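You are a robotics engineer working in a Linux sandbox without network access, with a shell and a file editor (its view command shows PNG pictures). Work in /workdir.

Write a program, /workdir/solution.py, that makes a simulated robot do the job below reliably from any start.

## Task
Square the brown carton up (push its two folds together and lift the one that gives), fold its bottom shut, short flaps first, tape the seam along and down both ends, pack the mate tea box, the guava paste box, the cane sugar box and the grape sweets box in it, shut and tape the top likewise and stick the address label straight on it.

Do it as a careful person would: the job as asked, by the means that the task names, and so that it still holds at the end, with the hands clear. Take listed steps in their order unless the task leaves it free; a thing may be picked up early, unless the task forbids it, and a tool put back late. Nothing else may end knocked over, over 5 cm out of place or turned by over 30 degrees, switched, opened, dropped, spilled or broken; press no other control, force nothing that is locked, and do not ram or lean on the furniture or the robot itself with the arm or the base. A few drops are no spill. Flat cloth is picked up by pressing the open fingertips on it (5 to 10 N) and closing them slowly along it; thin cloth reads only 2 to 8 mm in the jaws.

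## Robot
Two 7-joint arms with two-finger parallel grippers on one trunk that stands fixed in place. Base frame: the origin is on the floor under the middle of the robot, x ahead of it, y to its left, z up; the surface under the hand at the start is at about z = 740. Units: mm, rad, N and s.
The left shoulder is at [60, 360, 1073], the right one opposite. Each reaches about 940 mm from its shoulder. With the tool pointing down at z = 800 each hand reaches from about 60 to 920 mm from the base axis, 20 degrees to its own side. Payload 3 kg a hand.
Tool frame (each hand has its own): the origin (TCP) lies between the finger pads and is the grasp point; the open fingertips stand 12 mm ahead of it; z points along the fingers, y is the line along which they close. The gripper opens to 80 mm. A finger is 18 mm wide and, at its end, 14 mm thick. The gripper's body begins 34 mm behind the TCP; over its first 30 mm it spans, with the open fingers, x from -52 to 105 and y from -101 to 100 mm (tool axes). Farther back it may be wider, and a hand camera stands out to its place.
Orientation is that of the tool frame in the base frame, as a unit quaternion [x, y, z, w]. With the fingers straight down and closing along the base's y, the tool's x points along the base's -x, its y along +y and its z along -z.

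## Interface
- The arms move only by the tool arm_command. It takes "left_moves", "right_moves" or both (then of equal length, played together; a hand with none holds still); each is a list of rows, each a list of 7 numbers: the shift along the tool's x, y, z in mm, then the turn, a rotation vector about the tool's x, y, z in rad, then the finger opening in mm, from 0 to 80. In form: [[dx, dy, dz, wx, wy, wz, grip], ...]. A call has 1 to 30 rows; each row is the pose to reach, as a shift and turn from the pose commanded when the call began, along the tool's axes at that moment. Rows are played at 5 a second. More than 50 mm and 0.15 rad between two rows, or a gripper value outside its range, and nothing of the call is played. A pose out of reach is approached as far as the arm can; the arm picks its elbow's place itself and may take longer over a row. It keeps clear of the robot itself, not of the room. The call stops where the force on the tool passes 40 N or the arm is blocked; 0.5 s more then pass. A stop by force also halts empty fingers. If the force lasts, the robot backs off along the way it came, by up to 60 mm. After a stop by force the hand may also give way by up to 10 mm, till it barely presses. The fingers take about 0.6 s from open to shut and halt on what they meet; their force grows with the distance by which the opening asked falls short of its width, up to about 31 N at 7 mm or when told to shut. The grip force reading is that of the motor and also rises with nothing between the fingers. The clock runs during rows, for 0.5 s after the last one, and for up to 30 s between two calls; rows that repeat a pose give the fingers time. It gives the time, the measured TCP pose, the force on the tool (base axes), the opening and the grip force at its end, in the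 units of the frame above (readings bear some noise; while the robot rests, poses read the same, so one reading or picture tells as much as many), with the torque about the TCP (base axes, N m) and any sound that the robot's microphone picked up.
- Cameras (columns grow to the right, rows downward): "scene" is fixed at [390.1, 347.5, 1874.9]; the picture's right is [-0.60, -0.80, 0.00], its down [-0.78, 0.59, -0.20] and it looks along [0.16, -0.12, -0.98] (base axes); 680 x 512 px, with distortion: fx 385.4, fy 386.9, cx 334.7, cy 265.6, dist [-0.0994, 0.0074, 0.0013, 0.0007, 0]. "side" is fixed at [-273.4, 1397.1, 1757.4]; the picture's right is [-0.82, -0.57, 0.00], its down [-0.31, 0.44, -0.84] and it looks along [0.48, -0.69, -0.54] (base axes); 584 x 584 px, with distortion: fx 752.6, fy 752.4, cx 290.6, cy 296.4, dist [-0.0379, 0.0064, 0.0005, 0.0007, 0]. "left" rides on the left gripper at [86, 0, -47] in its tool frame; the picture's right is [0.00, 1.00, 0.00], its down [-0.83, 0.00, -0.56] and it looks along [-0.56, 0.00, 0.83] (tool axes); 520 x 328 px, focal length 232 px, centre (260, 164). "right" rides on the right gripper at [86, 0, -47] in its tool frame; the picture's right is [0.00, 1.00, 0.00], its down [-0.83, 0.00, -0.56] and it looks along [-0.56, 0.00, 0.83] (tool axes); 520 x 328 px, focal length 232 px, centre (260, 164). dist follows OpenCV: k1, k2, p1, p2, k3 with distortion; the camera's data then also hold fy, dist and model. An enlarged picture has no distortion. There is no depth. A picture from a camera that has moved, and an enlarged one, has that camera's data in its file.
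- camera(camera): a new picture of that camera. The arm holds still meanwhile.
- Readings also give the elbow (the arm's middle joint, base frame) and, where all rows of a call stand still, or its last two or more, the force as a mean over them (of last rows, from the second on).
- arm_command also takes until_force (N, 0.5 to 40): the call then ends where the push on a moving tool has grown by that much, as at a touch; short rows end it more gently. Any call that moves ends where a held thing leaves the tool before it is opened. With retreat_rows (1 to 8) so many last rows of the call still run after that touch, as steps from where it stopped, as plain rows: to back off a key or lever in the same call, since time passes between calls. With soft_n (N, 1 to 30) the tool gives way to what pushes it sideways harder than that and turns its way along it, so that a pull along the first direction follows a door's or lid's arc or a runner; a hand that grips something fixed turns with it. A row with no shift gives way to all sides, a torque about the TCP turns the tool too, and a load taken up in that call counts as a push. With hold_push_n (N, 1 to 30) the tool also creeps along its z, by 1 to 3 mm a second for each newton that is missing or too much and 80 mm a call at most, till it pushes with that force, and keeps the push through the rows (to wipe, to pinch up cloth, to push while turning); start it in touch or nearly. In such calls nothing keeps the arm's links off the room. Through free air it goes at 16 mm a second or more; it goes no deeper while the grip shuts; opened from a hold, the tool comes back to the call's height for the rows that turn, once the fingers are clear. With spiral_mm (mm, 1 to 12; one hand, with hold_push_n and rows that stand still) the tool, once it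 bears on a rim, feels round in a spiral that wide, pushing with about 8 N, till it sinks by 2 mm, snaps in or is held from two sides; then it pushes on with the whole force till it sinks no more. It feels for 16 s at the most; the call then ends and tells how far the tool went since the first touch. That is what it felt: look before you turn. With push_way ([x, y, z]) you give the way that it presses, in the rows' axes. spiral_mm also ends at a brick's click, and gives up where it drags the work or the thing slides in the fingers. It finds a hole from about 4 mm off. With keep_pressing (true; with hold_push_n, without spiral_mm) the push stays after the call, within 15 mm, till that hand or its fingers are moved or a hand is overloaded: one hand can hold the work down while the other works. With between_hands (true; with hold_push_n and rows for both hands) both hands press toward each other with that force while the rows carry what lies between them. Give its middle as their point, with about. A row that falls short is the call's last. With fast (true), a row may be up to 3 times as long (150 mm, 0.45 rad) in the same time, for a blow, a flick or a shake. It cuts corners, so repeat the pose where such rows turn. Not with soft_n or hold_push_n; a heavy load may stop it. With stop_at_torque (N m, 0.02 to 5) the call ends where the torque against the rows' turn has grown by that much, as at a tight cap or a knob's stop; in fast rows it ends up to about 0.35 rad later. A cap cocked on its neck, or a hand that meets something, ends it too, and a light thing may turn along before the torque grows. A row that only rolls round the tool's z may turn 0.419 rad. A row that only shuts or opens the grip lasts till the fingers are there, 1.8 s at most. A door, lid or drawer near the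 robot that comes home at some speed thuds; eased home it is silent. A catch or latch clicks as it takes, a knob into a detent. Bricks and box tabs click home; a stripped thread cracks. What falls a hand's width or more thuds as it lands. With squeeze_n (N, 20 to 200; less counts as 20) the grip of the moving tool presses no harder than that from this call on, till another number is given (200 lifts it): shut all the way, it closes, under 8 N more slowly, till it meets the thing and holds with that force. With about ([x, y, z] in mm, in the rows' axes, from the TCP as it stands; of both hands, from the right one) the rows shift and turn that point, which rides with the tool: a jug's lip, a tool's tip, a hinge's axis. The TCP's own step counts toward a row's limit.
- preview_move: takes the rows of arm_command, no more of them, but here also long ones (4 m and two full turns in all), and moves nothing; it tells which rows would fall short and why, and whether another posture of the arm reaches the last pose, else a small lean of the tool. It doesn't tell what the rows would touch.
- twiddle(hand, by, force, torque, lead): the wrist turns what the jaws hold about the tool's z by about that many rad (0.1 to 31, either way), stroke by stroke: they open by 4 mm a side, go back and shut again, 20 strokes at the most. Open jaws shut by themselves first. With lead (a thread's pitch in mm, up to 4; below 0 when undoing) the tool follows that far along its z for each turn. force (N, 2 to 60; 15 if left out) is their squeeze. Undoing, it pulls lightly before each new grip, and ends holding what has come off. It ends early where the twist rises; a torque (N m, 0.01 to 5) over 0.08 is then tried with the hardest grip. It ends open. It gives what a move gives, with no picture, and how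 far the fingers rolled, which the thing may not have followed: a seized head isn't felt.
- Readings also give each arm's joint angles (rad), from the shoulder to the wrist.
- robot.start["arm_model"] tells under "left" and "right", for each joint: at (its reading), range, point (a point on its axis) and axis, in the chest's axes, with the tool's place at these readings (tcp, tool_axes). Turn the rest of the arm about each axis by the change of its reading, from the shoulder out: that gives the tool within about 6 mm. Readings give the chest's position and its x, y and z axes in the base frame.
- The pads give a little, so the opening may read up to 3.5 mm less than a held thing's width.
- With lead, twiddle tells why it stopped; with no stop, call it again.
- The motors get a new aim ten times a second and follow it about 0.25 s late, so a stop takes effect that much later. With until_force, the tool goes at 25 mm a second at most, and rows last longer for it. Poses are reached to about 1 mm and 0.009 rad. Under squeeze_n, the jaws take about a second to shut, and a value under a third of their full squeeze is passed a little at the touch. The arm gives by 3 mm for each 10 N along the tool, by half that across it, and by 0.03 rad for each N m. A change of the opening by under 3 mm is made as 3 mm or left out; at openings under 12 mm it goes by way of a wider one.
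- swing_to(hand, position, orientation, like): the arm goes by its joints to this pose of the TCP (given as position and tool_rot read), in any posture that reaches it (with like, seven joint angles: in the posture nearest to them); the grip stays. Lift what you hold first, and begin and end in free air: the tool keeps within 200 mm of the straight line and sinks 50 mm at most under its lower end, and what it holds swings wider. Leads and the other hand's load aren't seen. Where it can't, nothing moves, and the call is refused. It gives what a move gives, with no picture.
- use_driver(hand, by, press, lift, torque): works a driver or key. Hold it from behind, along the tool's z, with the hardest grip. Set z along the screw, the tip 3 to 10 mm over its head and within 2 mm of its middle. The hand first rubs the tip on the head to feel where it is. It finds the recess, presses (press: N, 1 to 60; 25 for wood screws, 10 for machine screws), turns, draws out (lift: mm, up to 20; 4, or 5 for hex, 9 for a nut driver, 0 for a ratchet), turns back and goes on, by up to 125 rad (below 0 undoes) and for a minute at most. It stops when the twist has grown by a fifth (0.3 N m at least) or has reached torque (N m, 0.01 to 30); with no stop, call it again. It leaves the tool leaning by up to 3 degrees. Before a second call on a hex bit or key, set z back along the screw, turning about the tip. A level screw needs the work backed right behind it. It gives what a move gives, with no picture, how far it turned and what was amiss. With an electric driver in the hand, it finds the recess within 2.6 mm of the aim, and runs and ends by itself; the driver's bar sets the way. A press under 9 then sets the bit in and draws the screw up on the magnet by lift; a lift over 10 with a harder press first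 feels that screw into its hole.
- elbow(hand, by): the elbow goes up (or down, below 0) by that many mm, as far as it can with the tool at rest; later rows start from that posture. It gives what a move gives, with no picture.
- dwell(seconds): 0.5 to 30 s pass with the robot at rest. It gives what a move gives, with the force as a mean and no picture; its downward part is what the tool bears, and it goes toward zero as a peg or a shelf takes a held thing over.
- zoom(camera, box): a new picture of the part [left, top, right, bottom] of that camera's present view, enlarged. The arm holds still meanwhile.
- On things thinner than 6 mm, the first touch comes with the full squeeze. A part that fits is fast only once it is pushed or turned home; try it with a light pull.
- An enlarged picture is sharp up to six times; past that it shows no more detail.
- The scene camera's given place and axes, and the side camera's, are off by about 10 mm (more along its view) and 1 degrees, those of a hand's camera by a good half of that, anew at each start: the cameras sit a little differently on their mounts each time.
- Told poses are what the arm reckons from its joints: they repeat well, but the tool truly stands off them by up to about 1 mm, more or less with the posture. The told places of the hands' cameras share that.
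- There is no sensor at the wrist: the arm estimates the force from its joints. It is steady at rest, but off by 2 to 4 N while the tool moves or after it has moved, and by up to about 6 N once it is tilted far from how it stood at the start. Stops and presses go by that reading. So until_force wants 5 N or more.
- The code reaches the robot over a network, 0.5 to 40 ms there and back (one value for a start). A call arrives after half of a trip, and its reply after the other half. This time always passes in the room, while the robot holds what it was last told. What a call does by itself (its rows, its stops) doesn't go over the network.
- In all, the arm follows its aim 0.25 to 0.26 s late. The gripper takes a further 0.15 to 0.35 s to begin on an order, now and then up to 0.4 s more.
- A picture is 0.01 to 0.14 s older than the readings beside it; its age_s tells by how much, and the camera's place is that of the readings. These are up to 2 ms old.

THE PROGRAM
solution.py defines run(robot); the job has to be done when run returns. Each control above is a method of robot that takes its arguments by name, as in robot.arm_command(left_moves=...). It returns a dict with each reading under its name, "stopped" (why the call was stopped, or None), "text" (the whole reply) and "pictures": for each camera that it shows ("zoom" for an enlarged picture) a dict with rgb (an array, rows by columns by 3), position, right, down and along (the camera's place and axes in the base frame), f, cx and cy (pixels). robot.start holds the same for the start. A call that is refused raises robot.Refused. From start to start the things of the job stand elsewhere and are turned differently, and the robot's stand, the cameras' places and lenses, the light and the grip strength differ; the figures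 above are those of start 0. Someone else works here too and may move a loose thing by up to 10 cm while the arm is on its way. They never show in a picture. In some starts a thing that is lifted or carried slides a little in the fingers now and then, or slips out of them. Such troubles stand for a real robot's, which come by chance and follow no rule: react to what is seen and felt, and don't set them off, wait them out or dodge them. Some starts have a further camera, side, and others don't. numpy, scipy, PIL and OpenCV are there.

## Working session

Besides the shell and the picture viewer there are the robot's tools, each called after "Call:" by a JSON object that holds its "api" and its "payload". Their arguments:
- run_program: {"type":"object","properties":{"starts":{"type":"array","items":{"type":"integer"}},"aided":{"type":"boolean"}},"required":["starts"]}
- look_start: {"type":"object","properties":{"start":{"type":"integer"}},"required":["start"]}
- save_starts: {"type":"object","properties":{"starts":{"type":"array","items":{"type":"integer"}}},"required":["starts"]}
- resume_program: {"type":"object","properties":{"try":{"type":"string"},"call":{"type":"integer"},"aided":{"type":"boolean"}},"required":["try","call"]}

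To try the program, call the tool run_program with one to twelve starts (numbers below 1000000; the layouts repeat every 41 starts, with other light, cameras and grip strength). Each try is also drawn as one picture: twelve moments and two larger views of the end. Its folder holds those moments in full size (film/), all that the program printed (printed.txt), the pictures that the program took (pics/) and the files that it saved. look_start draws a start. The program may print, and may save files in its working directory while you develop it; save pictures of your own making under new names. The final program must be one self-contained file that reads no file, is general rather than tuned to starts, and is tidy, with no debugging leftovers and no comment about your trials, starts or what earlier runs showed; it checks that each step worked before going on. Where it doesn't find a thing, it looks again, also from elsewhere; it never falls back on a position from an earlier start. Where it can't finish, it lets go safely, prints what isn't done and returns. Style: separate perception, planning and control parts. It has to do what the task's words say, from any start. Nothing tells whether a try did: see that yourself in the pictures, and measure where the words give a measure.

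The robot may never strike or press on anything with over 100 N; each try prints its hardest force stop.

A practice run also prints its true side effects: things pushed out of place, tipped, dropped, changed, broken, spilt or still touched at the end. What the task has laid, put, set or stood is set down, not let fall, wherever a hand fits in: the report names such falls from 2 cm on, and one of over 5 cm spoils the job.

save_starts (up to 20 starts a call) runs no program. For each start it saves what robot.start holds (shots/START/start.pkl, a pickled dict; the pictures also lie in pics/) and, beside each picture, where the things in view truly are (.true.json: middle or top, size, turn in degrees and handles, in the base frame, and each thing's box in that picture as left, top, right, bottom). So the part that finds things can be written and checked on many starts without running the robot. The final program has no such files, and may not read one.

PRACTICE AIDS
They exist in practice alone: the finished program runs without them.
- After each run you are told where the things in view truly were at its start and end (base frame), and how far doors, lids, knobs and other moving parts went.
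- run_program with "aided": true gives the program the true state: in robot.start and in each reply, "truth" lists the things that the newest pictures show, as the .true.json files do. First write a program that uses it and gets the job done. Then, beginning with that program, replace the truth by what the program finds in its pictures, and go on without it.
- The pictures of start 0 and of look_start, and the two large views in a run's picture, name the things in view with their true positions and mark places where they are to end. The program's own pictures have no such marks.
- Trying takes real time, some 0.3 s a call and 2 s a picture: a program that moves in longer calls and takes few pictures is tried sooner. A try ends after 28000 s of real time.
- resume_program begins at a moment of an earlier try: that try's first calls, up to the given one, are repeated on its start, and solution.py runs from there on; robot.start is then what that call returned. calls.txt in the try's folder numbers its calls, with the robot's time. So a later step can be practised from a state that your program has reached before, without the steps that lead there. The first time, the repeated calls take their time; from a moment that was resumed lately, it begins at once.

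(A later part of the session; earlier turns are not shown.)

```bash
cd /workdir && cat src/00_head.py src/50_control.py src/52_mover.py src/60_job.py
```

```text
"""Square a flat carton, tape its bottom, pack four boxes, tape its top and label it.

The file has five parts: geometry and shapes, perception, planning, control and the job.
Lengths are in mm, angles in degrees unless they are joint angles, forces in N.
A pose or frame is a 4 x 4 matrix in the robot's base frame.
"""
import itertools
import re
from contextlib import contextmanager, suppress
from dataclasses import dataclass, field, replace
from functools import partial

import cv2
import numpy as np
from scipy.optimize import least_squares
from scipy.spatial.transform import Rotation

HANDS = ('left', 'right')
SIDE = {'left': 1, 'right': -1}
TABLE = 740.0


class Setback(Exception):
    """A step did not have the effect that it should have."""


# ======================================================================== control

class Arms:
    """Moves the two arms and keeps track of what they were told and what they report."""

    ROWS_PER_SECOND = 5
    ROWS_PER_CALL = 30

    def __init__(self, robot):
        self.robot = robot
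        self.readings = robot.start
        self.sounds = []
        self.aim = {hand: self.pose(hand) for hand in HANDS}
        self.opening = {hand: float(np.clip(self.width(hand), 0, 80)) for hand in HANDS}

    def call(self, control, **arguments):
        reply = getattr(self.robot, control)(**arguments)
        if 'left_position' in reply:
            self.readings = reply
        self.sounds += [line for line in reply['text'].splitlines() if line.startswith('heard')]
        return reply

    def pose(self, hand):
        rotation = Rotation.from_quat(self.readings[hand + '_tool_rot']).as_matrix()
        return frame(rotation, self.readings[hand + '_position'])

    def force(self, hand):
        return np.array(self.readings[hand + '_contact_force'])

    def width(self, hand):
        return self.readings[hand + '_grip_width']

    def strength(self, hand):
        return self.readings[hand + '_grip_force']

    def holds(self, hand, width):
        """Whether the fingers press on something about that wide."""
        return self.strength(hand) > 2.5 and self.opening[hand] < width and abs(self.width(hand) + 1.5 - width) < 6

    def joints(self, hand):
        return np.array(self.readings[hand + '_joint angles'])

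    def picture(self, hand):
        """A picture from a hand's camera, with the pose of that hand."""
        return self.call('camera', camera=hand)['pictures'][hand], self.pose(hand)

    def wait(self, seconds):
        self.call('dwell', seconds=seconds)

    def move(self, paths, speed=150.0, spin=35.0, opening=None, settle=0, knocks=0, **options):
        """Play poses through together; `paths` maps hands to a pose or to equally long lists.

        Returns whether a touch that was asked for has ended the move. After so many `knocks` the move
        goes on at half its speed; any other stop is a setback, and so is a hand that falls short.
        """
        self.opening.update(opening or {})
        rows = self._rows(paths, speed, spin, settle)
        count = len(next(iter(rows.values())))
        for part in np.array_split(np.arange(count), -(-count // self.ROWS_PER_CALL)):
            moves = {hand + '_moves': self._moves(hand, [poses[i] for i in part]) for hand, poses in rows.items()}
            reply = self.call('arm_command', **moves, **options)
            stopped = reply['stopped'] or ''
            short = [hand for hand, poses in rows.items() if self._fell_short(hand, poses[part[-1]], reply)]
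            for hand, poses in rows.items():
                self.aim[hand] = self.pose(hand) if stopped or hand in short else poses[part[-1]]
            if stopped and 'until_force' in options and 'left the tool' not in stopped:
                return True
            if knocks and 'passed its limit' in stopped:
                row = re.search(r'row (\d+)', stopped)
                rest = {hand: poses[part[int(row[1]) - 1 if row else -1]:] for hand, poses in rows.items()}
                return self.move(rest, speed / 2, spin / 2, knocks=knocks - 1, **options)
            if stopped or short:
                raise Setback(stopped or f'the {short[0]} hand fell short of its aim')
        return False

    def work(self, paths, speed=40.0, **options):
        """Move in touch with the carton, where an edge that slips past a finger may give a knock."""
        return self.move(paths, speed, knocks=2, **options)

    def grip(self, openings, settle=3, **options):
        """Move the fingers alone."""
        self.work({hand: self.aim[hand] for hand in openings}, opening=openings, settle=settle, **options)

    def grip_gently(self, hand, width):
        """Shut the fingers on a soft thing, only as far as it takes to carry it."""
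        self.grip({hand: width + 3}, settle=0, squeeze_n=20)
        self.grip({hand: width - 3})
        if self.strength(hand) < 5.5:
            self.grip({hand: width - 6})

    def raise_elbow(self, hand):
        self.call('elbow', hand=hand, by=150)

    def resume_aim(self, *hands):
        """A stop shifts the commanded pose by an untold amount; in free air the measured pose gives it back."""
        for hand in hands:
            distance, angle = apart(self.aim[hand], self.pose(hand))
            if distance > 1.8 or angle > 0.8:
                self.aim[hand] = self.pose(hand)

    def can_follow(self, paths):
        """Whether the arms, from their present postures, reach all poses of their paths."""
        for hand, path in paths.items():
            text = self.call('preview_move', **{hand + '_moves': self._moves(hand, path)})['text']
            if 'fall short' in text and 'other arm' not in text:
                return False
        return True

    def swing(self, hand, pose, posture):
        """Go to a pose by the joints, through free air; False if there is no way."""
        try:
            reply = self.call('swing_to', hand=hand, position=pose[:3, 3].tolist(), like=posture.tolist(),
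                              orientation=Rotation.from_matrix(pose[:3, :3]).as_quat().tolist())
        except self.robot.Refused:
            return False
        self.aim[hand] = self.pose(hand) if reply['stopped'] else pose
        if reply['stopped']:
            raise Setback(reply['stopped'])
        return True

    def _rows(self, paths, speed, spin, settle):
        paths = {hand: [path] if isinstance(path, np.ndarray) else list(path) for hand, path in paths.items()}
        per_row = vec(min(speed, 240), min(spin, 41)) / self.ROWS_PER_SECOND
        rows = {hand: [] for hand in paths}
        last = dict(self.aim)
        for goals in zip(*paths.values()):
            goals = dict(zip(paths, goals))
            count = max(1, int(np.ceil(max(np.max(apart(last[hand], goals[hand]) / per_row) for hand in goals))))
            for hand, goal in goals.items():
                rows[hand] += [blend(last[hand], goal, share) for share in np.linspace(0, 1, count + 1)[1:]]
            last = goals
        return {hand: poses + poses[-1:] * settle for hand, poses in rows.items()}

    def _moves(self, hand, poses):
        """The rows for some poses; their rotation vectors grow on past a half turn instead of flipping."""
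        rows, turned = [], np.zeros(3)
        for pose in poses:
            step = inverse(self.aim[hand]) @ pose
            short = rotation_vector(step[:3, :3])
            long = short * (1 - 2 * np.pi / max(np.linalg.norm(short), 1e-9))
            turned = min(short, long, key=lambda way: np.linalg.norm(way - turned)) if short.any() else short
            rows.append([*step[:3, 3].tolist(), *turned.tolist(), float(self.opening[hand])])
        return rows

    def _fell_short(self, hand, goal, reply):
        distance, angle = apart(self.pose(hand), goal)
        if 'out of reach' in reply['text']:
            return distance > 5 or angle > 2
        return distance > 18 or angle > 8


class Mover:
    """Takes the hands from one piece of work to the next, high over the table."""

    CRUISE = 1130.0

    def __init__(self, arms, room):
        self.arms, self.room = arms, room
        start = arms.robot.start
        chest = frame(np.transpose(start['chest axes']), start['chest position'])
        self.models = {hand: Arm(start['arm_model'][hand], chest, SIDE[hand]) for hand in HANDS}
        self.height = self.CRUISE

    def go(self, paths, opening=None):
        """Move through free air: briskly, but gently with the tape gun, which sags in the fingers if jerked."""
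        arms = self.arms
        if any(arms.holds(hand, GUN_HANDLE_WIDTH) for hand in paths):
            arms.move(paths, 90, 28, settle=1)
        elif opening or any(max(apart(arms.aim[hand], pose)) > 1 for hand in paths for pose in paths[hand]):
            arms.move(paths, 240, 41, opening, settle=1)

    def aloft(self, hand, pose, joints):
        """The way up to cruising height and the posture there; it bends toward the shoulder if the arm runs out."""
        model = self.models[hand]
        rise = max(self.height + 60 * abs(pose[2, 1]) - pose[2, 3], 0)
        inward = unit((model.points[0] - pose[:3, 3]) * (1, 1, 0))
        for straight, drawn in itertools.product((0.5, 0.3, 0.15), range(0, 240, 30)):
            way = [raised(pose, straight * rise), shifted(pose, rise * Z + drawn * inward)]
            track = model.follow([pose] + way, joints)
            if (track is not None and track[:, 3].min() > min(0.6, joints[3] - 0.2)
                    and track[-1, 3] > min(0.75, joints[3] - 0.05)):
                return way, track[-1]
        return [raised(pose, 50), raised(pose, 100)], joints

    def rise(self, *hands):
        self.go({hand: self.aloft(hand, self.arms.aim[hand], self.arms.joints(hand))[0] for hand in hands})
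        self.arms.resume_aim(*hands)

    def travel(self, paths, opening=None, more=()):
        """Bring hands to the first poses of their paths, in postures that can follow those paths."""
        self.rise(*paths)
        highs, descents = {}, {}
        for hand, path in paths.items():
            model = self.models[hand]
            comfort, track = model.best_track(path, self.room, more)
            if track is None:
                raise Setback(f"the work is out of the {hand} arm's reach")
            (via, high), posture = self.aloft(hand, path[0], track[0])
            if not self.leads_to(hand, [high], [via] + path, comfort - 0.15, more):
                self.swing(hand, high, posture)
            highs[hand], descents[hand] = [high], [via, path[0]]
        self.go(highs, opening)
        self.go(descents)

    def leads_to(self, hand, way, path, comfort, more):
        """Whether an arm, as it stands, can go a way and then follow a path with that much comfort."""
        model, joints = self.models[hand], self.arms.joints(hand)
        across = model.follow([self.arms.aim[hand]] + way, joints)
        return (model.comfort(across, self.room) > min(0.2, comfort, model.comfort(joints[None], self.room) - 0.05)
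                and model.comfort(model.follow(way[-1:] + path, across[-1]), self.room, more) > comfort
                and self.arms.can_follow({hand: way + path}))

    def bring(self, hand, name, in_hand, path, more):
        """Carry a thing to the first pose of a path, no higher than need be."""
        model, start = self.models[hand], self.arms.aim[hand]
        points = np.vstack([carry(in_hand, outline(own_shape(name))), hand_points([np.eye(4)], 50)])
        comfort, track = model.best_track(path, self.room, more)
        for rise in range(0, 330, 30) if track is not None else ():
            height = min(start[2, 3], path[0][2, 3]) + rise
            way = model.arc([raised(pose, max(height - pose[2, 3], 0)) for pose in (start, path[0])],
                            [self.arms.joints(hand), track[0]])
            if way:
                swept = np.vstack([carry(pose, points) for pose in densified(way, 20, 8)])
                if (self.room.clearance(swept, [name], more) > 15 and swept[:, 2].min() > TABLE + 3
                        and self.leads_to(hand, way, path, min(comfort - 0.15, 0.1), more)):
                    return self.go({hand: way + path[:1]})
        return self.travel({hand: path}, more=more)

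    def retreat(self, hand, path):
        """Go back to the start of a path from wherever on it the hand is."""
        nearest = np.argmin([sum(apart(self.arms.aim[hand], pose)) for pose in path])
        self.arms.work({hand: path[nearest::-1]})

    def part(self):
        """Draw the hands apart."""
        aim = self.arms.aim
        line = 35 * unit((aim['left'] - aim['right'])[:3, 3] * (1, 1, 0))
        self.arms.work({hand: shifted(aim[hand], SIDE[hand] * line) for hand in HANDS})

    def swing(self, hand, pose, posture):
        """Change an arm's posture; the other hand makes way if it is free and there is no way past it."""
        other = HANDS[hand == 'left']
        if self.arms.swing(hand, pose, posture):
            return
        aside = self.arms.aim[other]
        if aside[2, 3] > self.CRUISE - 10 and SIDE[other] * aside[1, 3] < 450:
            self.arms.move({other: frame(aside[:3, :3], (520, 500 * SIDE[other], aside[2, 3]))}, speed=240)
        if not self.arms.swing(hand, pose, posture):
            raise Setback(f'the {hand} arm finds no way to its work')

    def park(self, *hands):
        self.travel({hand: [frame(pointing_down(90 * SIDE[hand]), (440, 570 * SIDE[hand], self.height))]
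                     for hand in hands})


# ======================================================================== the job

def expect(condition, otherwise):
    if not condition:
        raise Setback(otherwise)


def together(stages):
    """Turn a list of poses for both hands into a path for each hand."""
    return {hand: [stage[hand] for stage in stages] for hand in stages[0]}


def both(opening):
    return dict.fromkeys(HANDS, opening)


@contextmanager
def on_setback(undo, *arguments):
    """Undo a piece of work that fails, before the failure is passed on."""
    try:
        yield
    except Setback:
        with suppress(Setback):
            undo(*arguments)
        raise


class Lookout:
    """Takes the hands' cameras to where they see things, and keeps what is known about them."""

    FINDERS = {**{name: partial(find_box, name=name) for name in BOXES}, 'gun': find_gun, 'label': find_label}

    def __init__(self, arms, mover, room):
        self.arms, self.mover, self.room = arms, mover, room
        self.lenses = {hand: Lens() for hand in HANDS}
        self.carton = None
        self.views = []          # those in which the carton was last found
        self.doubts = {}

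    def look(self, *hands):
        return [View(*self.arms.picture(hand), self.arms.width(hand), self.lenses[hand]) for hand in hands]

    def look_from(self, poses):
        self.mover.travel({hand: [pose] for hand, pose in poses.items()}, dict.fromkeys(poses, 80))
        return self.look(*poses)
< truncated lines 327-598 >
...ms.work(together(path[:-1]), speed=70, spin=25)
            arms.work(path[-1], speed=20, settle=1)
            arms.work(together(leaving), speed=50)
        expect(not self.eyes.see_carton(plan.goal, self.carton).standing, 'the carton is still upside down')

    def spread(self):
        arms, carton = self.arms, self.carton
        bending = [spreading_poses(carton, angle) for angle in (0, 20, 40, 60, 80, 92)]
        ready = spreading_poses(carton, 0, 10)
        above = {hand: raised(pose, 50) for hand, pose in ready.items()}
        self.mover.travel(together([above] + bending[::2]), both(80))
        self.eyes.confirm_carton(*HANDS)
        self.outcomes = [replace(carton, flaps=(angle, angle, 0, 0)) for angle in (-52, -26)]
        arms.move(ready, speed=50)
        arms.work(together(bending))
        arms.wait(8)
        arms.work(together(bending[:1:-1] + [spreading_poses(carton, 30)]), speed=60)
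        expect(max(self.eyes.see_carton(*self.outcomes).flaps[:2]) < -35, 'the flaps do not stay open')

    # ---- the tape

    def tape(self):
        if is_taped(self.eyes.views, self.carton):
            return
        self.hold_carton(60, 25)
        self.eyes.see_carton(replace(self.carton, flaps=SHUT), hands=['right'])
        with on_setback(self.withdraw_gun):
            self.take_gun()
            self.lay_tape()
        self.put_gun_back()
        self.eyes.see_carton()
        expect(is_taped(self.eyes.views, self.carton), 'the tape does not run along the seam and down both ends')

    def tidy_gun(self):
        """Fetch a gun that has slipped from the hand back to its place."""
        if self.gun_home is not None:
            self.take_gun()
            self.put_gun_back()
            self.eyes.see_carton()

    def take_gun(self):
        arms, gun = self.arms, self.eyes.see_thing('gun', 'right')
        grasp = gun_grasp(gun, self.room, self.carton.shape())
        self.mover.travel({'right': [backed(grasp, 45), grasp] + lifting_path(gun)}, {'right': 50})
        self.eyes.confirm_thing('gun', 'right', 'red', gun_red_shape())
        expect(not arms.move({'right': grasp}, settle=1, until_force=15), 'the fingers do not get round the handle')
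        arms.grip({'right': 0}, squeeze_n=200)
        self.gun_home = gun if self.gun_home is None else self.gun_home
        self.gun_pitch = self.gun_angle('pitch', partial(lifting_path, gun))
        arms.work({'right': lifting_path(gun, self.gun_pitch)}, speed=50, spin=15, settle=1)
        expect(arms.holds('right', GUN_HANDLE_WIDTH), 'the tape gun is not in the hand')

    def gun_angle(self, kind, path_for):
        """The most suitable angle of the gun for which there is room and reach."""
        angles = gun_angles(kind, self.arms.strength('right'))
        for angle in angles[:-1]:
            points = hand_points(path_for(angle)[1:], GUN_HANDLE_WIDTH)
            if (min(self.room.clearance(points, ['gun']), points[:, 2].min() - TABLE) > 5
                    and self.arms.can_follow({'right': path_for(angle)})):
                return angle
        return angles[-1]

    def put_gun_back(self):
        arms = self.arms
        if self.gun_home is None or not arms.holds('right', GUN_HANDLE_WIDTH):
            return
        grasp = gun_grasp(self.gun_home, self.room, self.carton.shape())
        path = lifting_path(self.gun_home, self.gun_pitch, 5)[::-1]
        self.mover.bring('right', 'gun', inverse(GUN_GRIP), [raised(path[0], 40)] + path + [grasp], self.carton.shape())
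        arms.work({'right': path}, speed=50, spin=15)
        arms.move({'right': raised(grasp, -1)}, speed=20, spin=10, until_force=12)
        arms.grip({'right': 50}, settle=2)
        self.room.things['gun'], self.gun_home = self.gun_home, None
        arms.work({'right': backed(arms.aim['right'], 50)}, speed=80)

    def withdraw_gun(self):
        self.release_carton()
        if self.arms.holds('right', GUN_HANDLE_WIDTH):
            tool = self.arms.aim['right']
            outward = unit((carry(tool @ inverse(GUN_GRIP), GUN_ROLLER) - self.carton.frame[:3, 3]) * (0, 1, 1))
            self.arms.work({'right': [shifted(tool, 20 * outward), shifted(tool, 20 * outward + 60 * Z)]})

    def lay_tape(self):
        """One strip: up the right end, along the seam and down the left end."""
        arms, carton, end = self.arms, self.carton, HALF_LONG
        lift = sag = 0.0

        def poses(*stations):
            return [raised(taping_pose(carton, *station), lift) @ frame(turn(Y, -sag)) for station in stations]

        def roll(*stations, speed=30):
            arms.work({'right': poses(*stations)}, speed=speed, spin=30, settle=1)

        def catches(slant, depth):
            arms.sounds.clear()
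            roll((-end - 20, -45, slant), speed=50)
            roll((-end - 2 + depth, -45, slant), speed=15)
            roll((-end - 1 + depth, -35, slant), (-end + 1 + depth, -9, slant))
            roll((-end - 13, -7, slant))
            return any('rip' in sound for sound in arms.sounds)

        self.mover.height = carton.crease + 275
        self.mover.bring('right', 'gun', inverse(GUN_GRIP), taping_course(carton), carton.shape())
        sag = gun_sag(*self.eyes.look('right'), arms.pose('right'))
        expect(abs(sag) < 8, 'the tape gun has turned in the fingers')
        slant = self.gun_angle('right end', lambda s: poses((-end - 20, -45, s), (-end, -45, s), (-end, -7, s)))
        expect(catches(slant, 0) or catches(slant, 5), 'the tape does not catch on the carton')
        roll((-end - 12, 11, slant / 2 + 9), (-end - 4, 17, 15), (-end + 8, 17, 5))
        free = arms.force('right')[2]
        roll((-end + 8, 8, 0), speed=15)
        lift = np.clip((arms.force('right')[2] - free - 16) / 3, -6, 8)
        roll((-end + 70, 8, 5))
        self.release_carton()
        roll((5, 8, -5), (55, 8, -10), (end - 9, 8, -20), speed=35)
        roll((end - 6, 11, -45), (end - 4, 14, -60), (end + 10, 14, -68), (end + 16, 6, -75))
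        lift = 0.0
        slant = self.gun_angle('left end', lambda s: poses((end + 17, -14, s), (end + 18, -48, s)))
        roll((end + 17, -14, slant))
        self.hold_carton(0, 0)
        roll((end + 2, -14, slant), speed=15)
        roll((end + 2, -48, slant))
        roll((end + 18, -48, slant + 3))
        self.release_carton()
        roll((end + 30, -30, -60), (end + 30, 60, -50), (0, 70, -20), speed=80)

    # ---- the boxes

    def pack(self, name):
        """The first box goes to one end of the carton, the others are stacked in its middle."""
        first = name == next(iter(BOXES))
        if not (name in self.lifted and shows_inside(self.eyes.see_inside(), name, self.carton)):
            self.put_in(name, self.take_box(name), first)
        for _ in range(3):
            self.eyes.see_carton()
            views = self.eyes.see_inside()
            expect(shows_inside(views, name, self.carton), f'the {name} is not in the carton')
            box = find_box_inside(views, name, self.carton, self.stack)
            if box is None or not self.rearrange(name, box, first):
                break
        del self.room.things[name]
        if not first and (box is None or abs(box[1, 3]) < 45):
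            self.stack += BOXES[name][1][2]

    def roll_for(self, first):
        """A box on the carton's floor is put down by a hand that is rolled toward the first box's end, or from it."""
        return self.first_end * (25 if first else -7 if self.stack == CARTON_FLOOR else 0)

    def take_box(self, name):
        arms, size = self.arms, BOXES[name][1]
        self.eyes.see_thing(name, 'left')
        path = plan_box_pick(name, self.room, self.carton, self.mover.models['left'])
        grasp = path[1]
        self.mover.travel({'left': path}, {'left': 80}, self.carton.shape())
        self.eyes.confirm_thing(name, 'left', 'other', [block(size)])
        expect(not arms.move({'left': grasp}, settle=1, until_force=15), f'the fingers do not get round the {name}')
        arms.grip_gently('left', size[1])
        with on_setback(arms.grip, {'left': 80}):
            expect(arms.holds('left', size[1]), f'the fingers have missed the {name}')
        self.lifted.add(name)
        self.box_home = name, grasp
        arms.work({'left': raised(grasp, 45)}, speed=60)
        expect(arms.holds('left', size[1]), f'the {name} has not come up with the hand')
        return grasp

    def put_in(self, name, grasp, first):
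        arms, size = self.arms, BOXES[name][1]
        in_hand = box_in_hand(self.room.things[name], grasp)
        path = packing_path(self.carton, name, in_hand, self.roll_for(first), self.stack)
        self.mover.bring('left', name, in_hand, path, self.carton.shape())
        with on_setback(self.mover.retreat, 'left', path):
            self.reach_down(path)
            top = carry(arms.pose('left') @ in_hand, corners(size))[:, 2].max()
            expect(top < self.carton.crease - 5, f'the {name} does not go down into the carton')
            expect(arms.holds('left', size[1]), f'the {name} has left the hand')
        arms.grip({'left': size[1] + 6})
        arms.work({'left': raised(arms.aim['left'], 40)})
        arms.resume_aim('left')
        if first:
            self.nudge(self.first_end)
        self.leave_carton()

    def put_box_back(self):
        name, grasp = self.box_home or (None, None)
        if name and self.arms.holds('left', BOXES[name][1][1]):
            self.mover.travel({'left': [raised(grasp, 25)]})
            self.arms.move({'left': raised(grasp, -1)}, until_force=8)
            self.arms.grip({'left': 80})

    def reach_down(self, path):
        """Go down into the carton till something is touched; returns whether that was before the last stretch."""
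        self.arms.move({'left': path[1]})
        self.arms.raise_elbow('left')       # which keeps the wrist off the short flap
        early = self.arms.move({'left': path[2:4]}, speed=25, spin=18, until_force=8)
        if not early:
            self.arms.move({'left': path[4]}, speed=10, until_force=6)
        return early

    def leave_carton(self):
        self.arms.work({'left': inside_pose(self.carton, 0, max(self.carton.crease, self.arms.aim['left'][2, 3]))})

    def nudge(self, end):
        """Slide a box on the carton's floor from beside the middle to the end."""
        arms, path = self.arms, nudging_path(self.carton, end)
        arms.work({'left': path[0]}, spin=25)
        arms.work({'left': path[1]}, opening={'left': 0}, settle=4)
        if not arms.move({'left': path[2:]}, speed=15, spin=15, until_force=10):
            for opening in (25, 45, 60, 70, 40):
                arms.grip({'left': opening}, settle=0)

    def rearrange(self, name, box, first):
        """Slide a box, given in the carton's frame, to where the short flaps pass it; False if it can stay."""
        arms, size, y = self.arms, BOXES[name][1], box[1, 3]
        alone = self.stack == CARTON_FLOOR and (first or y * self.first_end < 0)
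        if first and abs(y) > 28:
            self.first_end = int(np.sign(y))
        centred = np.abs(carry(box, corners(size))[:, 1]).max() < 39
        if abs(y) > (66 if alone else 45) or centred and not first:
            return False
        path = reaching_path(self.carton, np.clip(y, -20, 20), box[2, 3] + size[2] / 2 - 5)
        self.mover.travel({'left': path}, {'left': 72}, self.carton.shape())
        if alone and abs(y) > 28:
            arms.move({'left': path[1]})
            self.nudge(int(np.sign(y)))
        elif not self.reach_down(path):
            arms.work({'left': inside_pose(self.carton, self.roll_for(first), path[-1][2, 3])}, speed=15, spin=10)
            arms.grip({'left': size[1] + 2 + 8 * first})
            arms.grip({'left': size[1] + 10}, settle=0)
            arms.work({'left': raised(arms.aim['left'], 40)})
            if first:
                self.nudge(self.first_end)
        self.leave_carton()
        return True

    # ---- the label

    def label(self):
        if find_label_on(self.eyes.views, self.carton) is None:
            if self.label_side is None:
                self.peel_label()
            self.lay_label()
        self.press_label()
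        askew = abs(wrap(yaw_of(self.see_label()) - yaw_of(self.carton.ground), 90))
        if askew > 8:
            print(f'The label is stuck on {askew:.0f} degrees askew.')

    def see_label(self):
        self.eyes.see_carton()
        label = find_label_on(self.eyes.views, self.carton)
        expect(label is not None, 'the label is not on the carton')
        return label

    def peel_label(self):
        arms, label = self.arms, self.eyes.see_thing('label', 'right')
        side = max((1, -1), key=lambda side: self.mover.models['right'].best_track(
            peeling_path(label, side) + laying_path(self.carton, side), self.room)[0])
        path = peeling_path(label, side)
        self.mover.park('left')
        self.mover.travel({'right': path + laying_path(self.carton, side)}, {'right': LABEL_OPENING})
        self.eyes.confirm_thing('label', 'right', 'white', [block(LABEL)])
        with on_setback(self.mover.retreat, 'right', path[:4]):
            arms.move({'right': path[1]})
            arms.work({'right': path[2:4]}, speed=25, settle=1)
        arms.grip({'right': 0}, settle=4)
        self.label_side = side
        arms.work({'right': path[4:]}, speed=35)

    def lay_label(self):
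        arms, path = self.arms, laying_path(self.carton, self.label_side)
        self.mover.travel({'right': path})
        self.hold_carton(90, 38)
        with on_setback(self.mover.retreat, 'right', path[:3]):
            arms.move({'right': path[1:3]}, speed=100, settle=5)
        self.label_side = None
        with suppress(Setback):
            arms.work({'right': path[3:]}, speed=25, settle=1)
        arms.grip({'right': 20})
        arms.work({'right': shifted(arms.aim['right'], self.carton.ground[:3, :3] @ (0, -45, 0))}, speed=25)
        arms.work({'right': raised(arms.aim['right'], 50)}, speed=60)
        self.release_carton()

    def press_label(self):
        label = self.see_label()
        presses = [fingertips(turn(Z, yaw_of(self.carton.ground)) @ pointing_down(-90), point)
                   for point in carry(label, grid((-38, 0, 38), [0], [0]))]
        self.mover.park('left')
        self.mover.travel({'right': [raised(presses[0], 30)]}, {'right': 20})
        for press in presses:
            self.arms.work({'right': [raised(press, 15), raised(press, -3), raised(press, 15)]}, speed=25)


def run(robot):
    job = Job(robot)
    steps = job.steps()
    for index, (name, step) in enumerate(steps):
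        if not job.attempt(name, step):
            with suppress(Setback):
                job.empty_hands()
                job.stand_back()
            print('Not done:', ', '.join(name for name, _ in steps[index:]))
            return
    with suppress(Setback):
        job.mover.park(*HANDS)
    print('Done.')
```

```bash
cd /workdir && cat dev/lg.sh; grep -nE "^==|SETBACK|stopped in|heard: (crack|thud)|out of reach|REFUSED" runs/066_*/log.txt | cut -c1-260
```

```text
#!/bin/bash
# lg.sh run [from-step [to-step]] : the dev log, without camera lines
d=/workdir/runs/$1; [ -d $d ] || d=$(ls -d /workdir/runs/$1* | head -1); awk -v a=${2:-0} -v b=${3:-${2:-99}} '/^== /{k=$2} k>=a&&k<=b' $d/log.txt | grep -v ' cam ' | sed 's/  */ /g; s/\[ /[/g; s/ \]/]/g' | { [ -n "$Q" ] && cat || sed 's/ q\[[^]]*\]//g'; } | cut -c1-${W:-230}
runs/066_start15/log.txt:1:== 0 finding the things (after call 0)
runs/066_start15/log.txt:26:== 1 squaring the carton (after call 16)
runs/066_start15/log.txt:60:== 2 standing the carton on its top (after call 52)
runs/066_start15/log.txt:79:== 3 shutting the bottom (after call 71)
runs/066_start15/log.txt:107:== 4 taping the bottom (after call 102)
runs/066_start15/log.txt:163:#158 264s tape/put_gun_back R[ 580 -339  777] F[ 1.9  0.4 -1.8] w22 | C[500  -8 876] y-96 t90 w91 bb=90 fb=90 lb=93 rb=95 stopped in row 12 (right hand): the force on the tool changed by as much as was asked; the commanded pose now
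runs/066_start15/log.txt:173:== 5 putting the tape gun back (after call 166)
runs/066_start15/log.txt:174:== 6 laying the carton down (after call 166)
runs/066_start15/log.txt:191:== 7 standing the carton on its bottom (after call 183)
runs/066_start15/log.txt:210:== 8 opening the top (after call 202)
runs/066_start15/log.txt:225:== 9 packing the mate tea box (after call 218)
runs/066_start15/log.txt:234:#226 364s pack/take_box L[461 259 792] F[3.1 1.3 2.6] w80 | C[654 -24 802] y-94 t90 w91 bb=90 bt=-54 fb=90 ft=-54 lb=91 rb=93 stopped in row 2 (left hand): the force on the tool changed by as much as was asked; the commanded pose n
runs/066_start15/log.txt:235:   SETBACK the fingers do not get round the mate tea box
runs/066_start15/log.txt:244:== 9 packing the mate tea box (after call 234)
runs/066_start15/log.txt:261:#252 398s reach_down/raise_elbow elbow L[560 -16 923] F[-0.3  0.9 -0.2] w55 q[ 0.8  0.7 -0.3  1.5  0.4  1.5  0.3] | C[ 691 -134  806] y-120 t91 w91 bb=90 bt=-59 fb=90 ft=-53 lb=91 rb=93  left hand out of reach, approached as far as
runs/066_start15/log.txt:262:#253 399s put_in/reach_down L[560 -16 908] F[-0.6  0.2  1.2] w55 | C[ 684 -130  822] y-120 t98 w91 bb=90 bt=-58 fb=90 ft=-53 lb=91 rb=93 stopped in row 5 (left hand): the force on the tool changed by as much as was asked; the comma
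runs/066_start15/log.txt:264:   SETBACK the mate tea box does not go down into the carton
runs/066_start15/log.txt:283:== 9 packing the mate tea box (after call 273)
runs/066_start15/log.txt:303:   SETBACK the work is out of the left arm's reach
runs/066_start15/log.txt:315:== 9 packing the mate tea box (after call 303)
runs/066_start15/log.txt:335:   SETBACK the work is out of the left arm's reach
runs/066_start2/log.txt:1:== 0 finding the things (after call 0)
runs/066_start2/log.txt:31:== 1 squaring the carton (after call 21)
runs/066_start2/log.txt:67:== 2 standing the carton on its top (after call 57)
runs/066_start2/log.txt:75:   SETBACK the carton seems to have been moved
runs/066_start2/log.txt:83:== 2 standing the carton on its top (after call 72)
runs/066_start2/log.txt:101:== 3 shutting the bottom (after call 91)
runs/066_start2/log.txt:129:== 4 taping the bottom (after call 122)
runs/066_start2/log.txt:176:   SETBACK the tape does not catch on the carton
runs/066_start2/log.txt:182:#164 240s put_gun_back/bring R[ 615 -328 1256] F[-1.6  4.7 -0.2] w0 q[ 0.2 -0.4 -0.1  2.4 -2.3  0.6  0.3] | C[501  19 876] y-91 t90 w91 bb=53 fb=53 lb=92 rb=91 rt=17 stopped in row 5 (right hand): the held thing left the tool; the c
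runs/066_start2/log.txt:189:== 4 taping the bottom (after call 171)
runs/066_start2/log.txt:250:#235 375s tape/put_gun_back R[ 643 -388  779] F[-1.4  0.7 -0.7] w22 | C[501  17 876] y-91 t90 w91 bb=90 fb=91 lb=93 rb=95 rt=17 stopped in row 12 (right hand): the force on the tool changed by as much as was asked; the commanded pos
runs/066_start2/log.txt:260:== 5 putting the tape gun back (after call 243)
runs/066_start2/log.txt:261:== 6 laying the carton down (after call 243)
runs/066_start2/log.txt:279:== 7 standing the carton on its bottom (after call 260)
runs/066_start2/log.txt:298:== 8 opening the top (after call 279)
runs/066_start2/log.txt:305:#287 450s _run_module_as_main/spread L[688  53 918] F[2.3 0.  3.9] w79 R[469 -20 940] F[-2.   2.  15.8] w79 | C[647 -17 838] y-103 t104 w91 bb=90 bt=-9 fb=90 ft=-97 lb=92 lt=-18 rb=93 rt=14 stopped in row 11 (right hand): the force 
runs/066_start2/log.txt:306:#288 452s _run_module_as_main/spread L[692  54 913] F[0.5 1.1 2.2] w79 R[463 -18 941] F[-1.1  0.9 10. ] w79 | C[637 -12 833] y-102 t102 w91 bb=90 bt=-8 fb=90 ft=-97 lb=92 lt=-18 rb=93 rt=15 stopped in row 7 (right hand): the force o
runs/066_start2/log.txt:307:#289 455s _run_module_as_main/spread L[695  53 908] F[-0.5 -0.9 -0.8] w80 R[458 -23 924] F[-1.7 -0.1  1.7] w80 | C[612   7 821] y-88 t97 w91 bb=90 fb=90 ft=-59 lb=92 lt=-18 rb=93 rt=17 stopped in row 17 (right hand): the force on th
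runs/066_start2/log.txt:308:   SETBACK stopped in row 17 (right hand): the force on the tool passed its limit at 42 N (the readings are from after the stop); the commanded pose is now the measured one
runs/066_start2/log.txt:332:== 8 opening the top (after call 303)
runs/066_start2/log.txt:338:   SETBACK the carton seems to have been moved
runs/066_start20/log.txt:1:== 0 finding the things (after call 0)
runs/066_start20/log.txt:27:== 1 squaring the carton (after call 16)
runs/066_start20/log.txt:74:== 2 standing the carton on its top (after call 66)
runs/066_start20/log.txt:92:== 3 shutting the bottom (after call 85)
runs/066_start20/log.txt:120:== 4 taping the bottom (after call 116)
runs/066_start20/log.txt:177:#172 285s tape/put_gun_back R[ 699 -261  777] F[3.4 0.7 0.1] w22 | C[499  16 876] y-92 t90 w91 bb=90 fb=90 lb=92 rb=93 stopped in row 12 (right hand): the force on the tool changed by as much as was asked; the commanded pose now li
runs/066_start20/log.txt:187:== 5 putting the tape gun back (after call 180)
runs/066_start20/log.txt:188:== 6 laying the carton down (after call 180)
runs/066_start20/log.txt:204:== 7 standing the carton on its bottom (after call 197)
runs/066_start20/log.txt:223:== 8 opening the top (after call 216)
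runs/066_start20/log.txt:238:== 9 packing the mate tea box (after call 232)
runs/066_start20/log.txt:254:#248 406s reach_down/raise_elbow elbow L[558  14 923] F[ 1.4 -1.9 -1.7] w55 q[0.3 0.6 0.3 1.6 0.1 1.3 0.6] | C[653  15 802] y-90 t90 w91 bb=90 bt=-54 fb=90 ft=-54 lb=91 rb=91  left hand out of reach, approached as far as the arm ca
runs/066_start20/log.txt:256:#250 414s put_in/reach_down L[559 -10 794] F[ 0.3 -0.4 -1.6] w55 | C[651  15 802] y-90 t90 w91 bb=90 bt=-54 fb=90 ft=-54 lb=91 rb=91 stopped in row 9 (left hand): the force on the tool changed by as much as was asked; the commanded
runs/066_start20/log.txt:274:#269 REFUSED swing_to it found no way there; nothing moved
runs/066_start20/log.txt:285:== 10 packing the guava paste box (after call 275)
runs/066_start20/log.txt:300:#290 474s reach_down/raise_elbow elbow L[556  13 923] F[ 0.9 -0.4 -2.9] w52 q[0.5 0.6 0.1 1.6 0.2 1.4 0.5] | C[651  13 802] y-90 t90 w91 bb=90 bt=-54 fb=90 ft=-54 lb=90 rb=90  left hand out of reach, approached as far as the arm ca
runs/066_start20/log.txt:312:#303 REFUSED swing_to it found no way there; nothing moved
runs/066_start20/log.txt:322:== 11 packing the cane sugar box (after call 309)
runs/066_start20/log.txt:337:#324 529s reach_down/raise_elbow elbow L[555  12 923] F[ 0.1 -1.1 -1.5] w52 q[0.4 0.6 0.2 1.6 0.1 1.3 0.5] | C[650  13 802] y-90 t90 w91 bb=90 bt=-54 fb=90 ft=-54 lb=90 rb=90  left hand out of reach, approached as far as the arm ca
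runs/066_start20/log.txt:349:#337 REFUSED swing_to it found no way there; nothing moved
runs/066_start20/log.txt:359:== 12 packing the grape sweets box (after call 343)
runs/066_start20/log.txt:374:#358 582s reach_down/raise_elbow elbow L[555  12 922] F[ 0.  -0.5 -1.2] w49 q[0.4 0.6 0.2 1.6 0.1 1.3 0.5] | C[650  13 802] y-90 t90 w91 bb=90 bt=-54 fb=90 ft=-54 lb=90 rb=90  left hand out of reach, approached as far as the arm ca
runs/066_start20/log.txt:386:#371 REFUSED swing_to it found no way there; nothing moved
runs/066_start20/log.txt:396:== 13 shutting the top (after call 377)
runs/066_start20/log.txt:425:== 14 taping the top (after call 408)
runs/066_start20/log.txt:481:#466 784s tape/put_gun_back R[ 703 -264  778] F[ 1.2 -1.8 -2.2] w22 | C[651  10 802] y-90 t90 w91 bb=90 bt=90 fb=90 ft=90 lb=90 lt=94 rb=90 rt=93 stopped in row 12 (right hand): the force on the tool changed by as much as was asked
runs/066_start20/log.txt:491:== 15 putting the tape gun back (after call 474)
runs/066_start20/log.txt:492:== 16 sticking the label on (after call 474)
runs/066_start3/log.txt:1:== 0 finding the things (after call 0)
runs/066_start3/log.txt:26:== 1 squaring the carton (after call 16)
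runs/066_start3/log.txt:60:== 2 standing the carton on its top (after call 52)
runs/066_start3/log.txt:79:== 3 shutting the bottom (after call 71)
runs/066_start3/log.txt:107:== 4 taping the bottom (after call 102)
runs/066_start3/log.txt:172:== 5 putting the tape gun back (after call 168)
runs/066_start3/log.txt:173:== 6 laying the carton down (after call 168)
runs/066_start3/log.txt:189:== 7 standing the carton on its bottom (after call 185)
runs/066_start3/log.txt:208:== 8 opening the top (after call 204)
runs/066_start3/log.txt:223:== 9 packing the mate tea box (after call 220)
runs/066_start3/log.txt:231:   SETBACK the mate tea box seems to have been moved
runs/066_start3/log.txt:240:== 9 packing the mate tea box (after call 235)
runs/066_start3/log.txt:258:#254 401s reach_down/raise_elbow elbow L[572  28 923] F[ 1.7 -1.   0.1] w56 q[0.2 0.6 0.3 1.6 0.  1.4 0.6] | C[667  25 802] y-89 t90 w91 bb=90 bt=-54 fb=90 ft=-53 lb=90 rb=90  left hand out of reach, approached as far as the arm can
runs/066_start3/log.txt:278:#275 REFUSED swing_to it found no way there; nothing moved
runs/066_start3/log.txt:289:== 10 packing the guava paste box (after call 281)
runs/066_start3/log.txt:303:#295 464s put_in/bring L[ 645  182 1012] F[ 1.7  0.7 -0.6] w51 q[ 0.1  0.3  0.1  1.8  0.1  1.1 -0.8] | C[664  26 802] y-89 t90 w91 bb=90 bt=-54 fb=90 ft=-53 lb=90 rb=90 stopped in row 6 (left hand): the held thing left the tool; the
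runs/066_start3/log.txt:304:   SETBACK stopped in row 6 (left hand): the held thing left the tool; the commanded pose is now the measured one
runs/066_start3/log.txt:312:== 10 packing the guava paste box (after call 303)
runs/066_start3/log.txt:314:#305 REFUSED swing_to it found no way there; nothing moved
runs/066_start3/log.txt:338:#329 505s reach_down/raise_elbow elbow L[569  25 923] F[ 0.  -1.6 -0.3] w53 q[ 0.6  0.6 -0.1  1.6  0.3  1.4  0.4] | C[664  26 802] y-89 t90 w91 bb=90 bt=-54 fb=90 ft=-53 lb=90 rb=90  left hand out of reach, approached as far as the 
runs/066_start3/log.txt:340:#331 513s put_in/reach_down L[569  32 784] F[ 4.2 -0.9 -2.6] w53 | C[663  27 802] y-88 t90 w91 bb=90 bt=-54 fb=90 ft=-53 lb=90 rb=90 stopped in row 9 (left hand): the force on the tool changed by as much as was asked; the commanded 
runs/066_start3/log.txt:351:#342 REFUSED swing_to it found no way there; nothing moved
runs/066_start3/log.txt:361:== 11 packing the cane sugar box (after call 348)
runs/066_start3/log.txt:375:#363 554s reach_down/raise_elbow elbow L[568  24 923] F[ 2.  -2.5 -1.4] w52 q[ 0.7  0.6 -0.2  1.6  0.3  1.4  0.4] | C[663  28 802] y-88 t90 w91 bb=90 bt=-54 fb=90 ft=-53 lb=90 rb=90  left hand out of reach, approached as far as the 
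runs/066_start3/log.txt:377:#365 562s put_in/reach_down L[568  24 808] F[ 1.8 -2.  -0.1] w52 | C[663  28 802] y-88 t90 w91 bb=90 bt=-54 fb=90 ft=-53 lb=90 rb=90 stopped in row 10 (left hand): the force on the tool changed by as much as was asked; the commanded
runs/066_start3/log.txt:387:#376 REFUSED swing_to it found no way there; nothing moved
runs/066_start3/log.txt:397:== 12 packing the grape sweets box (after call 382)
runs/066_start3/log.txt:412:#398 607s reach_down/raise_elbow elbow L[568  25 923] F[ 2.1 -3.7 -0.6] w49 q[0.5 0.6 0.1 1.6 0.2 1.4 0.5] | C[663  28 802] y-88 t90 w91 bb=90 bt=-54 fb=90 ft=-53 lb=90 rb=90  left hand out of reach, approached as far as the arm can
runs/066_start3/log.txt:414:#400 613s put_in/reach_down L[568  24 840] F[ 1.8 -0.6  3.6] w49 | C[663  28 802] y-88 t90 w91 bb=90 bt=-54 fb=90 ft=-53 lb=90 rb=90 stopped in row 10 (left hand): the force on the tool changed by as much as was asked; the commanded
runs/066_start3/log.txt:425:#411 REFUSED swing_to it found no way there; nothing moved
runs/066_start3/log.txt:435:== 13 shutting the top (after call 417)
runs/066_start3/log.txt:465:== 14 taping the top (after call 448)
runs/066_start3/log.txt:530:== 15 putting the tape gun back (after call 514)
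runs/066_start3/log.txt:531:== 16 sticking the label on (after call 514)
runs/066_start6/log.txt:1:== 0 finding the things (after call 0)
runs/066_start6/log.txt:27:== 1 squaring the carton (after call 16)
runs/066_start6/log.txt:61:== 2 standing the carton on its top (after call 52)
runs/066_start6/log.txt:80:== 3 shutting the bottom (after call 71)
runs/066_start6/log.txt:108:== 4 taping the bottom (after call 102)
runs/066_start6/log.txt:174:== 5 putting the tape gun back (after call 166)
runs/066_start6/log.txt:175:== 6 laying the carton down (after call 166)
runs/066_start6/log.txt:191:== 7 standing the carton on its bottom (after call 183)
runs/066_start6/log.txt:209:== 8 opening the top (after call 202)
runs/066_start6/log.txt:224:== 9 packing the mate tea box (after call 218)
runs/066_start6/log.txt:238:#233 373s reach_down/raise_elbow elbow L[621  14 923] F[ 0.  -1.5 -0.3] w55 q[ 0.2  0.8  0.4  1.3 -0.1  1.5  0.6] | C[714  12 802] y-90 t90 w91 bb=90 bt=-54 fb=90 ft=-54 lb=90 rb=91  left hand out of reach, approached as far as the 
runs/066_start6/log.txt:241:#236 382s put_in/grip L[624 -14 796] F[ 0.3 -0.2  0.1] w62 | C[715  12 802] y-91 t90 w91 bb=90 bt=-54 fb=90 ft=-54 lb=90 rb=91 stopped in row 1 (left hand): the arm was blocked (hand on something outside); the commanded pose is now 
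runs/066_start6/log.txt:242:   SETBACK stopped in row 1 (left hand): the arm was blocked (hand on something outside); the commanded pose is now the measured one
runs/066_start6/log.txt:250:== 9 packing the mate tea box (after call 244)
runs/066_start6/log.txt:299:== 10 packing the guava paste box (after call 283)
runs/066_start6/log.txt:315:#299 460s reach_down/raise_elbow elbow L[619  12 923] F[-0.1 -1.9 -0.7] w53 q[ 0.3  0.8  0.3  1.3 -0.   1.5  0.5] | C[713  10 802] y-91 t90 w91 bb=90 bt=-54 fb=90 ft=-54 lb=90 rb=90  left hand out of reach, approached as far as the 
runs/066_start6/log.txt:334:== 11 packing the cane sugar box (after call 315)
runs/066_start6/log.txt:349:#330 510s reach_down/raise_elbow elbow L[619  13 923] F[ 0.5 -2.2 -0.3] w54 q[ 0.6  0.8 -0.1  1.3  0.3  1.5  0.4] | C[713  10 802] y-91 t90 w91 bb=90 bt=-54 fb=90 ft=-54 lb=90 rb=90  left hand out of reach, approached as far as the 
runs/066_start6/log.txt:351:#332 518s put_in/reach_down L[619  12 811] F[ 1.2 -0.8 -1.4] w54 | C[713  10 802] y-91 t90 w91 bb=90 bt=-54 fb=90 ft=-54 lb=90 rb=90 stopped in row 10 (left hand): the force on the tool changed by as much as was asked; the commanded
runs/066_start6/log.txt:368:== 12 packing the grape sweets box (after call 346)
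runs/066_start6/log.txt:384:#363 560s reach_down/raise_elbow elbow L[619  14 922] F[ 0.4 -2.   0.6] w49 q[ 0.7  0.8 -0.3  1.3  0.4  1.5  0.3] | C[713  10 802] y-91 t90 w91 bb=90 bt=-54 fb=90 ft=-54 lb=90 rb=90  left hand out of reach, approached as far as the 
runs/066_start6/log.txt:386:#365 566s put_in/reach_down L[619  13 839] F[ 1.  -1.3  1.1] w49 | C[713  10 802] y-91 t90 w91 bb=90 bt=-54 fb=90 ft=-54 lb=90 rb=90 stopped in row 10 (left hand): the force on the tool changed by as much as was asked; the commanded
runs/066_start6/log.txt:403:== 13 shutting the top (after call 379)
runs/066_start6/log.txt:433:== 14 taping the top (after call 410)
runs/066_start6/log.txt:502:== 15 putting the tape gun back (after call 475)
runs/066_start6/log.txt:503:== 16 sticking the label on (after call 475)
runs/066_start7/log.txt:1:== 0 finding the things (after call 0)
runs/066_start7/log.txt:27:== 1 squaring the carton (after call 16)
runs/066_start7/log.txt:74:== 2 standing the carton on its top (after call 66)
runs/066_start7/log.txt:93:== 3 shutting the bottom (after call 85)
runs/066_start7/log.txt:122:== 4 taping the bottom (after call 116)
runs/066_start7/log.txt:187:== 5 putting the tape gun back (after call 178)
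runs/066_start7/log.txt:188:== 6 laying the carton down (after call 178)
runs/066_start7/log.txt:204:== 7 standing the carton on its bottom (after call 195)
runs/066_start7/log.txt:223:== 8 opening the top (after call 214)
runs/066_start7/log.txt:238:== 9 packing the mate tea box (after call 230)
runs/066_start7/log.txt:252:#243 393s put_in/bring L[ 595  146 1007] F[-0.4  0.3  0.4] w52 q[ 0.4  0.1  0.   2.2 -0.4  0.6 -1.7] | C[651 -94 802] y-101 t90 w91 bb=90 bt=-54 fb=90 ft=-54 lb=90 rb=91 stopped in row 10 (left hand): the held thing left the tool; t
runs/066_start7/log.txt:253:   SETBACK stopped in row 10 (left hand): the held thing left the tool; the commanded pose is now the measured one
runs/066_start7/log.txt:261:== 9 packing the mate tea box (after call 251)
runs/066_start7/log.txt:281:#270 420s pack/take_box L[576 135 816] F[ 0.4 -0.4  0. ] w53 | C[651 -94 802] y-101 t90 w91 bb=90 bt=-54 fb=90 ft=-54 lb=90 rb=91 stopped in row 4 (left hand): the held thing left the tool; the commanded pose is now the measured one
runs/066_start7/log.txt:282:   SETBACK stopped in row 4 (left hand): the held thing left the tool; the commanded pose is now the measured one
runs/066_start7/log.txt:290:== 9 packing the mate tea box (after call 278)
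runs/066_start7/log.txt:310:#298 453s reach_down/raise_elbow elbow L[557 -74 923] F[-0.2 -1.5 -1. ] w55 q[0.6 0.8 0.2 1.3 0.1 1.5 0.5] | C[651 -94 802] y-101 t90 w91 bb=90 bt=-54 fb=90 ft=-54 lb=90 rb=91  left hand out of reach, approached as far as the arm ca
runs/066_start7/log.txt:312:#300 461s put_in/reach_down L[552 -99 795] F[ 0.6 -0.6 -2.1] w55 | C[648 -93 802] y-101 t90 w91 bb=90 bt=-54 fb=90 ft=-53 lb=90 rb=91 stopped in row 9 (left hand): the force on the tool changed by as much as was asked; the commanded
runs/066_start7/log.txt:338:== 10 packing the guava paste box (after call 322)
runs/066_start7/log.txt:349:#333 504s pack/take_box L[542 276 810] F[-0.5  1.  -0.1] w51 | C[648 -94 802] y-101 t90 w91 bb=90 bt=-54 fb=90 ft=-53 lb=90 rb=90 stopped in row 4 (left hand): the held thing left the tool; the commanded pose is now the measured one
runs/066_start7/log.txt:350:   SETBACK stopped in row 4 (left hand): the held thing left the tool; the commanded pose is now the measured one
runs/066_start7/log.txt:358:== 10 packing the guava paste box (after call 341)
runs/066_start7/log.txt:379:#362 542s reach_down/raise_elbow elbow L[553 -74 923] F[ 0.1 -0.2 -2.1] w53 q[ 0.7  0.8 -0.1  1.3  0.2  1.5  0.4] | C[648 -94 802] y-101 t90 w91 bb=90 bt=-54 fb=90 ft=-53 lb=90 rb=90  left hand out of reach, approached as far as the
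runs/066_start7/log.txt:398:== 11 packing the cane sugar box (after call 378)
runs/066_start7/log.txt:413:#394 590s reach_down/raise_elbow elbow L[552 -74 923] F[-0.9 -0.6 -1.4] w52 q[ 0.8  0.8 -0.2  1.3  0.4  1.5  0.3] | C[647 -93 802] y-101 t90 w91 bb=90 bt=-54 fb=90 ft=-53 lb=90 rb=90  left hand out of reach, approached as far as the
runs/066_start7/log.txt:415:#396 598s put_in/reach_down L[553 -74 808] F[-0.5 -0.7  0.4] w52 | C[647 -93 802] y-101 t90 w91 bb=90 bt=-54 fb=90 ft=-53 lb=90 rb=90 stopped in row 10 (left hand): the force on the tool changed by as much as was asked; the commande
runs/066_start7/log.txt:432:== 12 packing the grape sweets box (after call 410)
runs/066_start7/log.txt:445:#421 629s pack/take_box L[683 278 810] F[-0.1  0.7 -0.6] w47 | C[647 -93 802] y-101 t90 w91 bb=90 bt=-54 fb=90 ft=-53 lb=90 rb=90 stopped in row 4 (left hand): the held thing left the tool; the commanded pose is now the measured one
runs/066_start7/log.txt:446:   SETBACK stopped in row 4 (left hand): the held thing left the tool; the commanded pose is now the measured one
```

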